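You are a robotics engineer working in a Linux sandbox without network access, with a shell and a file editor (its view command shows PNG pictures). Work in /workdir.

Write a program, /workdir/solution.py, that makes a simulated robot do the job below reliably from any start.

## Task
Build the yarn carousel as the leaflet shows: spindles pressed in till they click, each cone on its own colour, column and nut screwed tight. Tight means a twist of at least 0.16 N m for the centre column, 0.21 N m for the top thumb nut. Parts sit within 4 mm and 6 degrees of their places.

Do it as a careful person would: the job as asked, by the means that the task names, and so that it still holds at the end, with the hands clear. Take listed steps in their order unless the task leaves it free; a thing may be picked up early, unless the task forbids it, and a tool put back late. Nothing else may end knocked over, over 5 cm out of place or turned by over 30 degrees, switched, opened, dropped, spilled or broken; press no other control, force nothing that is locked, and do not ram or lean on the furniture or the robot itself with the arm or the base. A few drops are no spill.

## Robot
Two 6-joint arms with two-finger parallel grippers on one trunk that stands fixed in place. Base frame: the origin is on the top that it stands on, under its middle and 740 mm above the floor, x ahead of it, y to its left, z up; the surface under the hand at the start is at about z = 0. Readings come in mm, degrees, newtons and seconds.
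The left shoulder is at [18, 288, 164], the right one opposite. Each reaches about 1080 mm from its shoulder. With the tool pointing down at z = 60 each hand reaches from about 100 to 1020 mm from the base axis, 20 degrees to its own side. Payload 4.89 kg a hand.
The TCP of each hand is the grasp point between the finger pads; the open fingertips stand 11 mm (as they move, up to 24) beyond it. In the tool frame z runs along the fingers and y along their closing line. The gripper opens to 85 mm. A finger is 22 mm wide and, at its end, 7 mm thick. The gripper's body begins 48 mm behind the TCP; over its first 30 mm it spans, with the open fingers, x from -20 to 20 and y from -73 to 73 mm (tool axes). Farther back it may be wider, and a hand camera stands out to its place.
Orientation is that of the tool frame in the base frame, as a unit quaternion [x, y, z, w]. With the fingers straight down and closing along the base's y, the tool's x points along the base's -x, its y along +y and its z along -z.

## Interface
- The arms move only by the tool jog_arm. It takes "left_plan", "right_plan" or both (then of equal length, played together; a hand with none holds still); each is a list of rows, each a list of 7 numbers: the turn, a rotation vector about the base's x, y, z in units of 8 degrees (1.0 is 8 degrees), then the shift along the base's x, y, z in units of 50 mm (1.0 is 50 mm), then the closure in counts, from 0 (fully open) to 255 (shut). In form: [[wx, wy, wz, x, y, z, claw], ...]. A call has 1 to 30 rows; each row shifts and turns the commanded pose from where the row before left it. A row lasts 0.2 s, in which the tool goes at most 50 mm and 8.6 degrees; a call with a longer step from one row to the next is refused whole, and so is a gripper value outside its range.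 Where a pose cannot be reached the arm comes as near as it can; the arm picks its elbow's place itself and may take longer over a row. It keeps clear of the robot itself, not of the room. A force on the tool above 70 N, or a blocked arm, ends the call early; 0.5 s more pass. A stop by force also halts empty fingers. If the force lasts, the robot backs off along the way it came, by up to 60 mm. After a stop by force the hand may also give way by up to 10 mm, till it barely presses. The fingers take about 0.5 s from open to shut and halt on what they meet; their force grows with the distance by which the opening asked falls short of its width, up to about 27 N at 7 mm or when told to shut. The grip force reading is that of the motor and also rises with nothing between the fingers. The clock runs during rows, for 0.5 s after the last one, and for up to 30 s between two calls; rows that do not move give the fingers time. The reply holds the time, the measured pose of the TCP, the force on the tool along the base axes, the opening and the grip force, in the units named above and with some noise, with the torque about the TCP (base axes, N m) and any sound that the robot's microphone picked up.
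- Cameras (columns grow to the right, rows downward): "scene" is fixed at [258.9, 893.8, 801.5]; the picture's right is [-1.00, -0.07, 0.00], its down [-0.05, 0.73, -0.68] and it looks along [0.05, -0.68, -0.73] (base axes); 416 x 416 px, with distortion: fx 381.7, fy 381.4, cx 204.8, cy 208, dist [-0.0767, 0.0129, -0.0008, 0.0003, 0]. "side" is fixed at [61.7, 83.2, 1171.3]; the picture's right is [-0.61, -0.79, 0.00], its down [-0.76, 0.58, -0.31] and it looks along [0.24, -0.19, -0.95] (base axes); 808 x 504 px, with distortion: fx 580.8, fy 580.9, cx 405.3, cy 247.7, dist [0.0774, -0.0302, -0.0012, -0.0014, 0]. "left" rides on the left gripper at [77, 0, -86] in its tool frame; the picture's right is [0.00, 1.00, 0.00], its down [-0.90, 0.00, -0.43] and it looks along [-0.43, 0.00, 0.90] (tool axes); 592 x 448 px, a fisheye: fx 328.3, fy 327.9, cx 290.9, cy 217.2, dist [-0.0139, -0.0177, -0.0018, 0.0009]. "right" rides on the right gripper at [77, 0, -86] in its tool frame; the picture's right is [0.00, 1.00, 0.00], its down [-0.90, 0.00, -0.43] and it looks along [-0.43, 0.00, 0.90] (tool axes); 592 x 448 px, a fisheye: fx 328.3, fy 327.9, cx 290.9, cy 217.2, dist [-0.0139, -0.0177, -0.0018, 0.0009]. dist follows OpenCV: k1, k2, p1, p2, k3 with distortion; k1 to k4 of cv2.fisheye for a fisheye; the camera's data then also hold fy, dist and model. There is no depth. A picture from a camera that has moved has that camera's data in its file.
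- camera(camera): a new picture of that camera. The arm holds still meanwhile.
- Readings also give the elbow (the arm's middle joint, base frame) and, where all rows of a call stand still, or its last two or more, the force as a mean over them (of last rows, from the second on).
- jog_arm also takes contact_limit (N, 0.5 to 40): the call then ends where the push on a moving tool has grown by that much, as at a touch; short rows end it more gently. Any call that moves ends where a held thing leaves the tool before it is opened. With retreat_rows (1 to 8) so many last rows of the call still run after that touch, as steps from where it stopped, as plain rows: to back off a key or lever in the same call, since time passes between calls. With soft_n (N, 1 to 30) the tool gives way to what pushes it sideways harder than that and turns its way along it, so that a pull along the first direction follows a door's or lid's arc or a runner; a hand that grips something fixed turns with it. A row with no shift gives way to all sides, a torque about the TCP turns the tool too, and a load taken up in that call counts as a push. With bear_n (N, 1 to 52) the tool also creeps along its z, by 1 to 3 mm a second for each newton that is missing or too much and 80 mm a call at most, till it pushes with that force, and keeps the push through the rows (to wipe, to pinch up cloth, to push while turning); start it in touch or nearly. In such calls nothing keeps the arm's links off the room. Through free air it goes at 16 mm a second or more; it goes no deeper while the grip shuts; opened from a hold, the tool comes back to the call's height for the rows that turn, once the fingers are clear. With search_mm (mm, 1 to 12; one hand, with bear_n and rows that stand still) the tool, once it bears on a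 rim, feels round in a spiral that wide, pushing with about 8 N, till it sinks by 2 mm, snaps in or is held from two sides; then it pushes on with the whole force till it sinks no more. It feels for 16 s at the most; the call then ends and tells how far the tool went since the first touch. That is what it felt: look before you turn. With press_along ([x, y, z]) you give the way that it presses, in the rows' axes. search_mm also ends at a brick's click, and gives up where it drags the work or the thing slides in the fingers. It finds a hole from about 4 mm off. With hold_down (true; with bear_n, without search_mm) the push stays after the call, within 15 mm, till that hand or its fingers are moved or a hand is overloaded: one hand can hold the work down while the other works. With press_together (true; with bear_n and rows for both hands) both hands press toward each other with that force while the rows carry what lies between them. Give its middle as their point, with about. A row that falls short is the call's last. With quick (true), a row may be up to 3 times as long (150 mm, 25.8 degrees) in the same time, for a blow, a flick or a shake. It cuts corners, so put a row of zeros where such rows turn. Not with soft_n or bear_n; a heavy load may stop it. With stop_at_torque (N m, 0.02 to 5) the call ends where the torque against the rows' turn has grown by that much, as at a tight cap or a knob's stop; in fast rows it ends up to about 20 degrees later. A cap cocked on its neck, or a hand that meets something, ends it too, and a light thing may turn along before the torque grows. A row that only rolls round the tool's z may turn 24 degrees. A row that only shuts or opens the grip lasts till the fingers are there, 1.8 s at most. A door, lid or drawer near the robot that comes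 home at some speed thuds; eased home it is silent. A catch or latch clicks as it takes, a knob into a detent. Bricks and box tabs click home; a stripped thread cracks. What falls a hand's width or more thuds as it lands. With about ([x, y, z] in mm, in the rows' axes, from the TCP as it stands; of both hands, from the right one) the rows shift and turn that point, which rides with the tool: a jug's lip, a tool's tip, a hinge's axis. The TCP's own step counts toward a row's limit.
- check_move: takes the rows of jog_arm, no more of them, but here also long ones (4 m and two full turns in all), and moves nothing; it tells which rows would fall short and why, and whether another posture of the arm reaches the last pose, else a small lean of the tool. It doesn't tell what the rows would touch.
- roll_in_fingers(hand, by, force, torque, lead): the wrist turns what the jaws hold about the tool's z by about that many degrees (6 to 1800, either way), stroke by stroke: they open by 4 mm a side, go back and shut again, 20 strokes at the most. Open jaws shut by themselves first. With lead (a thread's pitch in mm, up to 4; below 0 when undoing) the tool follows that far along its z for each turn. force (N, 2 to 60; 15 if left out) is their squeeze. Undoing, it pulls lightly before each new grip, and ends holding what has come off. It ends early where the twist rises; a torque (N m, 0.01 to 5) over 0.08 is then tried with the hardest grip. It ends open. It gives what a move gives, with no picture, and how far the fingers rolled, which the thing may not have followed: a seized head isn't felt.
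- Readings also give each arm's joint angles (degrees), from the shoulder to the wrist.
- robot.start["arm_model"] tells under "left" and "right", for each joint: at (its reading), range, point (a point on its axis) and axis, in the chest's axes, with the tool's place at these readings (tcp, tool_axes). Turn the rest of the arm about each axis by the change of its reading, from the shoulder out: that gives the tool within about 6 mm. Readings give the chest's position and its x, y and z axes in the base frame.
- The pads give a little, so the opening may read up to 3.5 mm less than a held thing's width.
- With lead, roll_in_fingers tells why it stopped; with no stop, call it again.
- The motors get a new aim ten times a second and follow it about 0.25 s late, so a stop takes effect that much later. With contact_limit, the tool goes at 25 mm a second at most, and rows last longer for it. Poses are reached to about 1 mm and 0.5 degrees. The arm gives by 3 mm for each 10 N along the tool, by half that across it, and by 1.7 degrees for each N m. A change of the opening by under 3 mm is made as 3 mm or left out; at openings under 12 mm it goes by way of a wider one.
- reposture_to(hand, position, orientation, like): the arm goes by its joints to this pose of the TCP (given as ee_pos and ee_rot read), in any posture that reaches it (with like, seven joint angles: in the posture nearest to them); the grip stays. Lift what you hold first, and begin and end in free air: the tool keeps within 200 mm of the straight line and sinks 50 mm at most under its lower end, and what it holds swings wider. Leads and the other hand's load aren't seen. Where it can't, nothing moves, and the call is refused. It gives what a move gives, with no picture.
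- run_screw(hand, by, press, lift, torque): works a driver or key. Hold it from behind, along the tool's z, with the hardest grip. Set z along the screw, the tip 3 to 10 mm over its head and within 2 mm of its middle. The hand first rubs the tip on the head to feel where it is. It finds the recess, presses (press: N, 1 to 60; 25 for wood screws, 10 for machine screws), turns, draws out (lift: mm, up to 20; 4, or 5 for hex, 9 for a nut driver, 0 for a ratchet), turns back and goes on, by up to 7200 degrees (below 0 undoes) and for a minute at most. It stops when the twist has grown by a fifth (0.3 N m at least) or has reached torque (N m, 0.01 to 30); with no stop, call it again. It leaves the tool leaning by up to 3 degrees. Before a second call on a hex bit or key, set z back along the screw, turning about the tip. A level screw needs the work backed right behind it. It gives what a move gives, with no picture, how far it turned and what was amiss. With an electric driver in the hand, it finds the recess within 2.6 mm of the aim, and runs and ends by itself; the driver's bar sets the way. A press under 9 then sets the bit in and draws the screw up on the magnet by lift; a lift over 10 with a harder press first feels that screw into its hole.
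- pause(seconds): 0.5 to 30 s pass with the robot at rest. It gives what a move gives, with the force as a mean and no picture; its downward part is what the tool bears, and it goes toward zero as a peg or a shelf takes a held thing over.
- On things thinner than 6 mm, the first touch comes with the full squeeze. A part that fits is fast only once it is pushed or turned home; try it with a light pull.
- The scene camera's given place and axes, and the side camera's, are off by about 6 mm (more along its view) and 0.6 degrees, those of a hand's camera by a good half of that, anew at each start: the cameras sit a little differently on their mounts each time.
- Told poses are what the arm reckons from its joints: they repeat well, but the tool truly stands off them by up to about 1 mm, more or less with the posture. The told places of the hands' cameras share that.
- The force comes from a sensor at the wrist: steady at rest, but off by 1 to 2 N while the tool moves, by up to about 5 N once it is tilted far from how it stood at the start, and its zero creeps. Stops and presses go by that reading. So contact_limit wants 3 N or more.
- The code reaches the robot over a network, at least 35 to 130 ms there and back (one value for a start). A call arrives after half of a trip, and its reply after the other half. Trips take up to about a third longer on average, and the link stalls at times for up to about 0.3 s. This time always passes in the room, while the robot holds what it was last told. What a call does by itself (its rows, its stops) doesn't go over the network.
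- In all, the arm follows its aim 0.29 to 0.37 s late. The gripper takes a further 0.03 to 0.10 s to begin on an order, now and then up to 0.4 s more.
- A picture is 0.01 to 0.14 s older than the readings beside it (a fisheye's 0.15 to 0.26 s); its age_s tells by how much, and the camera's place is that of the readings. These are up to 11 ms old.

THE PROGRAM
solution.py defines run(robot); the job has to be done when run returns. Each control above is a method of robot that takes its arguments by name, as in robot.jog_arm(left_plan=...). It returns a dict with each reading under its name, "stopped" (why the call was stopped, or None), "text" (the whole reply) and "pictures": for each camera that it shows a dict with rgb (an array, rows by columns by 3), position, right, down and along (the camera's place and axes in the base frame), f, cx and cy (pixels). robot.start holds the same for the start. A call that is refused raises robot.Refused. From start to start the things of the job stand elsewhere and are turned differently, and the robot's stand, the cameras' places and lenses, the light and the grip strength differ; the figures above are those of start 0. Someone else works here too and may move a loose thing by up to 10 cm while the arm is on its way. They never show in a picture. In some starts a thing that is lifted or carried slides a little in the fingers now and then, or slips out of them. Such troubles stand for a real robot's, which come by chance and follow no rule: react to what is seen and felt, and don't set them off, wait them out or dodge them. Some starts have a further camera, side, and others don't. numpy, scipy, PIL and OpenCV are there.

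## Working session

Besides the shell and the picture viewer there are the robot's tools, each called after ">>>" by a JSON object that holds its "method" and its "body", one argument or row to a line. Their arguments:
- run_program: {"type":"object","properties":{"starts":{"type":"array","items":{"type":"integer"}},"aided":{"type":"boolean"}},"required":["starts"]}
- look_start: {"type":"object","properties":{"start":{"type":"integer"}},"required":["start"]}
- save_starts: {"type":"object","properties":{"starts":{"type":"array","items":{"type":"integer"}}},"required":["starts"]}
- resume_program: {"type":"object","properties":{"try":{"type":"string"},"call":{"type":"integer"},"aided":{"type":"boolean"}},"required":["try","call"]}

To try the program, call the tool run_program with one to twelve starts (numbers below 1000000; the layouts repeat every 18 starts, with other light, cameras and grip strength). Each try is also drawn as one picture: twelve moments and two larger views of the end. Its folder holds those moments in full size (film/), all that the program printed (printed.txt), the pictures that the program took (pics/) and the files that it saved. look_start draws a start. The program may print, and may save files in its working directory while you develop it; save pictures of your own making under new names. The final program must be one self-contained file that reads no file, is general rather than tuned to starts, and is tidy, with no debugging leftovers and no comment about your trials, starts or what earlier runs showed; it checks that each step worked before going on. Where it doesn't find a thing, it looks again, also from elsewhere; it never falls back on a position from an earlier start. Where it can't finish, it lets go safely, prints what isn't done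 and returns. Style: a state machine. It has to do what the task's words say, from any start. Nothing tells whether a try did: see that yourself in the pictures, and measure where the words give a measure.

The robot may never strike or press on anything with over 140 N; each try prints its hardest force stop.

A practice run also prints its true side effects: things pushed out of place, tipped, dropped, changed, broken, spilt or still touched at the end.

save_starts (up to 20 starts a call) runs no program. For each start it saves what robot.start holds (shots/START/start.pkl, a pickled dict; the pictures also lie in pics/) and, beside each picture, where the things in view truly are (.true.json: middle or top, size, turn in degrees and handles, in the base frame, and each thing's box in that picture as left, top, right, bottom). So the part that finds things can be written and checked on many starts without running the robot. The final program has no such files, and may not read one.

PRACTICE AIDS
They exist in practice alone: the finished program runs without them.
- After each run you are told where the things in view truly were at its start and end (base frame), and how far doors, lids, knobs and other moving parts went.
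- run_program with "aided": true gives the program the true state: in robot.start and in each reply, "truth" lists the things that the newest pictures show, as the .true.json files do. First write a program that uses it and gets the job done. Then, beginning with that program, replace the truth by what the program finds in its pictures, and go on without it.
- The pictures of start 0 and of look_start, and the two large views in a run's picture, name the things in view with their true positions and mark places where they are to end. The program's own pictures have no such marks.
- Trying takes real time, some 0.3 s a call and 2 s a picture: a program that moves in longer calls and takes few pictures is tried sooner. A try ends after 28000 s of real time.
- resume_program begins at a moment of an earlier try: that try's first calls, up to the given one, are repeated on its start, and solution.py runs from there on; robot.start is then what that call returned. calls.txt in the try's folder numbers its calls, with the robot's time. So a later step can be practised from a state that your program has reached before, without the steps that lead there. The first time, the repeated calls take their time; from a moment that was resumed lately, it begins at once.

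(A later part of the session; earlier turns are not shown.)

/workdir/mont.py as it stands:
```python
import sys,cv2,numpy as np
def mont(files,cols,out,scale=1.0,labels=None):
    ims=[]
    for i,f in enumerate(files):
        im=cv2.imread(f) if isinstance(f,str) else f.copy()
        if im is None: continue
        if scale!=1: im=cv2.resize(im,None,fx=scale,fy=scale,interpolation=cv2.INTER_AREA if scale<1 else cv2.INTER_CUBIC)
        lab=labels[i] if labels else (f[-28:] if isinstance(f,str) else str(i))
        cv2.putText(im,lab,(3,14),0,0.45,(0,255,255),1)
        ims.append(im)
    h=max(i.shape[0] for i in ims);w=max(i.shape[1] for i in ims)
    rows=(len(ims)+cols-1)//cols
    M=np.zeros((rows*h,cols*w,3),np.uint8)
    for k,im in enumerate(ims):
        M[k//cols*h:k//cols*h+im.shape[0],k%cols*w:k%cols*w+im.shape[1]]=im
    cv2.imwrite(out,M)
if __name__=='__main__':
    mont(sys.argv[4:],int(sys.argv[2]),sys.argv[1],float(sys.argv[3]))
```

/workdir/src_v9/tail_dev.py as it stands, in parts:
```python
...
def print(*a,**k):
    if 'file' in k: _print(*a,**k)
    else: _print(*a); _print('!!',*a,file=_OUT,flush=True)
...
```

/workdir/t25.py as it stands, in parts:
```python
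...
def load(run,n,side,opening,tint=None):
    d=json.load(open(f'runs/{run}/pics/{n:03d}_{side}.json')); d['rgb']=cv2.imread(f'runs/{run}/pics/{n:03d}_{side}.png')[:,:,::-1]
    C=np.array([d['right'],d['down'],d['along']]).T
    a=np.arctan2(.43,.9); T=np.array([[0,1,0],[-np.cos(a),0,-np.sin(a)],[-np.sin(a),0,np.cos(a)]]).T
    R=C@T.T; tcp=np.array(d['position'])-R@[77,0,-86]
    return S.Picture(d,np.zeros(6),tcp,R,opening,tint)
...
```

```bash
cd /workdir; python3 - <<'E'
import glob,cv2,numpy as np,json
from mont import mont
ims=[];lab=[]
for d in sorted(glob.glob('runs/042_*')):
    f=sorted(glob.glob(d+'/pics/*.png'))[-1]; ims.append(cv2.imread(f)[:340,120:470]); lab.append(d[-3:])
mont(ims,4,'v/last.png',1.0,lab)
from t25 import load
for s,lo,hi in ((123,84,215),(137,84,190),(144,280,400)):
    out=[]
    for f in sorted(glob.glob(f'runs/042_start{s}/pics/*.json')):
        n,side=f.split('/')[-1][:-5].split('_')
        if side in('left','right') and lo<int(n)<hi:
            d=json.load(open(f)); C=np.array([d['right'],d['down'],d['along']]).T
            a=np.arctan2(.43,.9); T=np.array([[0,1,0],[-np.cos(a),0,-np.sin(a)],[-np.sin(a),0,np.cos(a)]]).T
            t=np.array(d['position'])-C@T.T@[77,0,-86]; out.append(f"{n}{side[0]}:{t[0]:.0f},{t[1]:.0f},{t[2]:.0f}")
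    print(s,' '.join(out))
E
cmp solution.py runs/042_start123/solution.py && echo same
```

```text
123 088l:295,590,368 092l:502,547,367 095l:509,284,367 098l:325,241,368 102l:164,151,368 108r:293,-590,368 111r:500,-547,367 115r:507,-284,367 118r:323,-242,367 121r:163,-151,368 127l:246,510,52 131l:241,505,24 139l:178,548,299 142l:269,585,158 146l:221,411,291 149l:294,510,170 153l:256,497,53 156l:249,495,26 159l:249,494,24 164l:340,501,63 172l:340,500,52 175l:340,501,22 182l:273,-56,114 194l:274,-56,64 197l:275,-55,130 200l:120,201,79 204l:113,209,43 209l:343,505,80
137 089l:361,360,60 097l:360,361,52 101l:360,360,22 110l:356,405,168 113l:431,379,158 117l:302,345,163 120l:378,319,167 123l:389,354,171 127l:359,361,51 131l:359,361,21 137l:324,-91,113 150l:324,-90,115 154l:101,-156,58 165r:100,-161,53 168r:100,-162,23 174r:325,-91,115 184r:323,-93,64 189l:324,-92,129
144 285r:444,-284,148 288r:444,-284,94 295r:358,131,144 318l:384,169,167 321l:424,101,157 324l:303,158,163 328l:345,89,167 331l:377,108,170 336l:314,287,167 339l:371,232,157 342l:239,254,162 345l:299,199,166 348l:323,228,172 360l:346,-65,207 363r:360,-82,324 366r:360,-82,262 375r:357,129,144 394r:449,-326,148 397r:449,-326,94
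same
```

View /workdir/v/last.png

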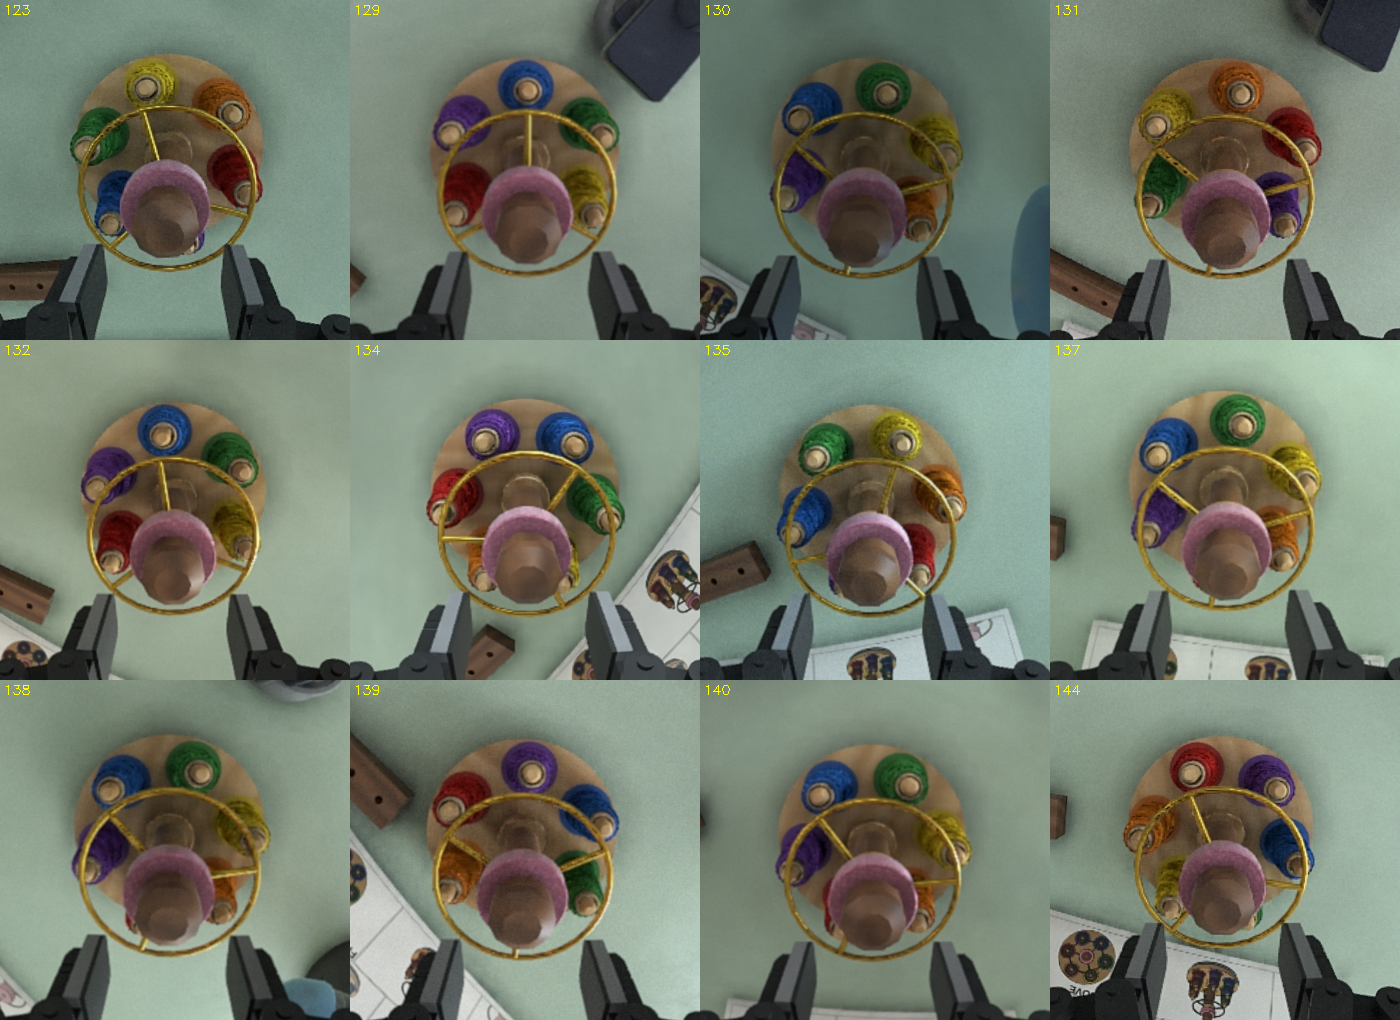

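```bash
cd /workdir && ls -l solution.py && python3 -m py_compile solution.py && echo compiles && wc -l solution.py && grep -nE "open\(|truth|pickle|imwrite|\.save\(|np\.load" solution.py | head; find . -name solution.py -not -path ./solution.py -newer solution.py 2>/dev/null | head -3 | while read f; do cmp "$f" solution.py && echo "same as $f"; done
```

```text
-rw-r--r-- 1 agent agent 102800 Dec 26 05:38 solution.py
compiles
2051 solution.py
same as ./runs/042_start138/solution.py
same as ./runs/042_start131/solution.py
same as ./runs/042_start135/solution.py
```

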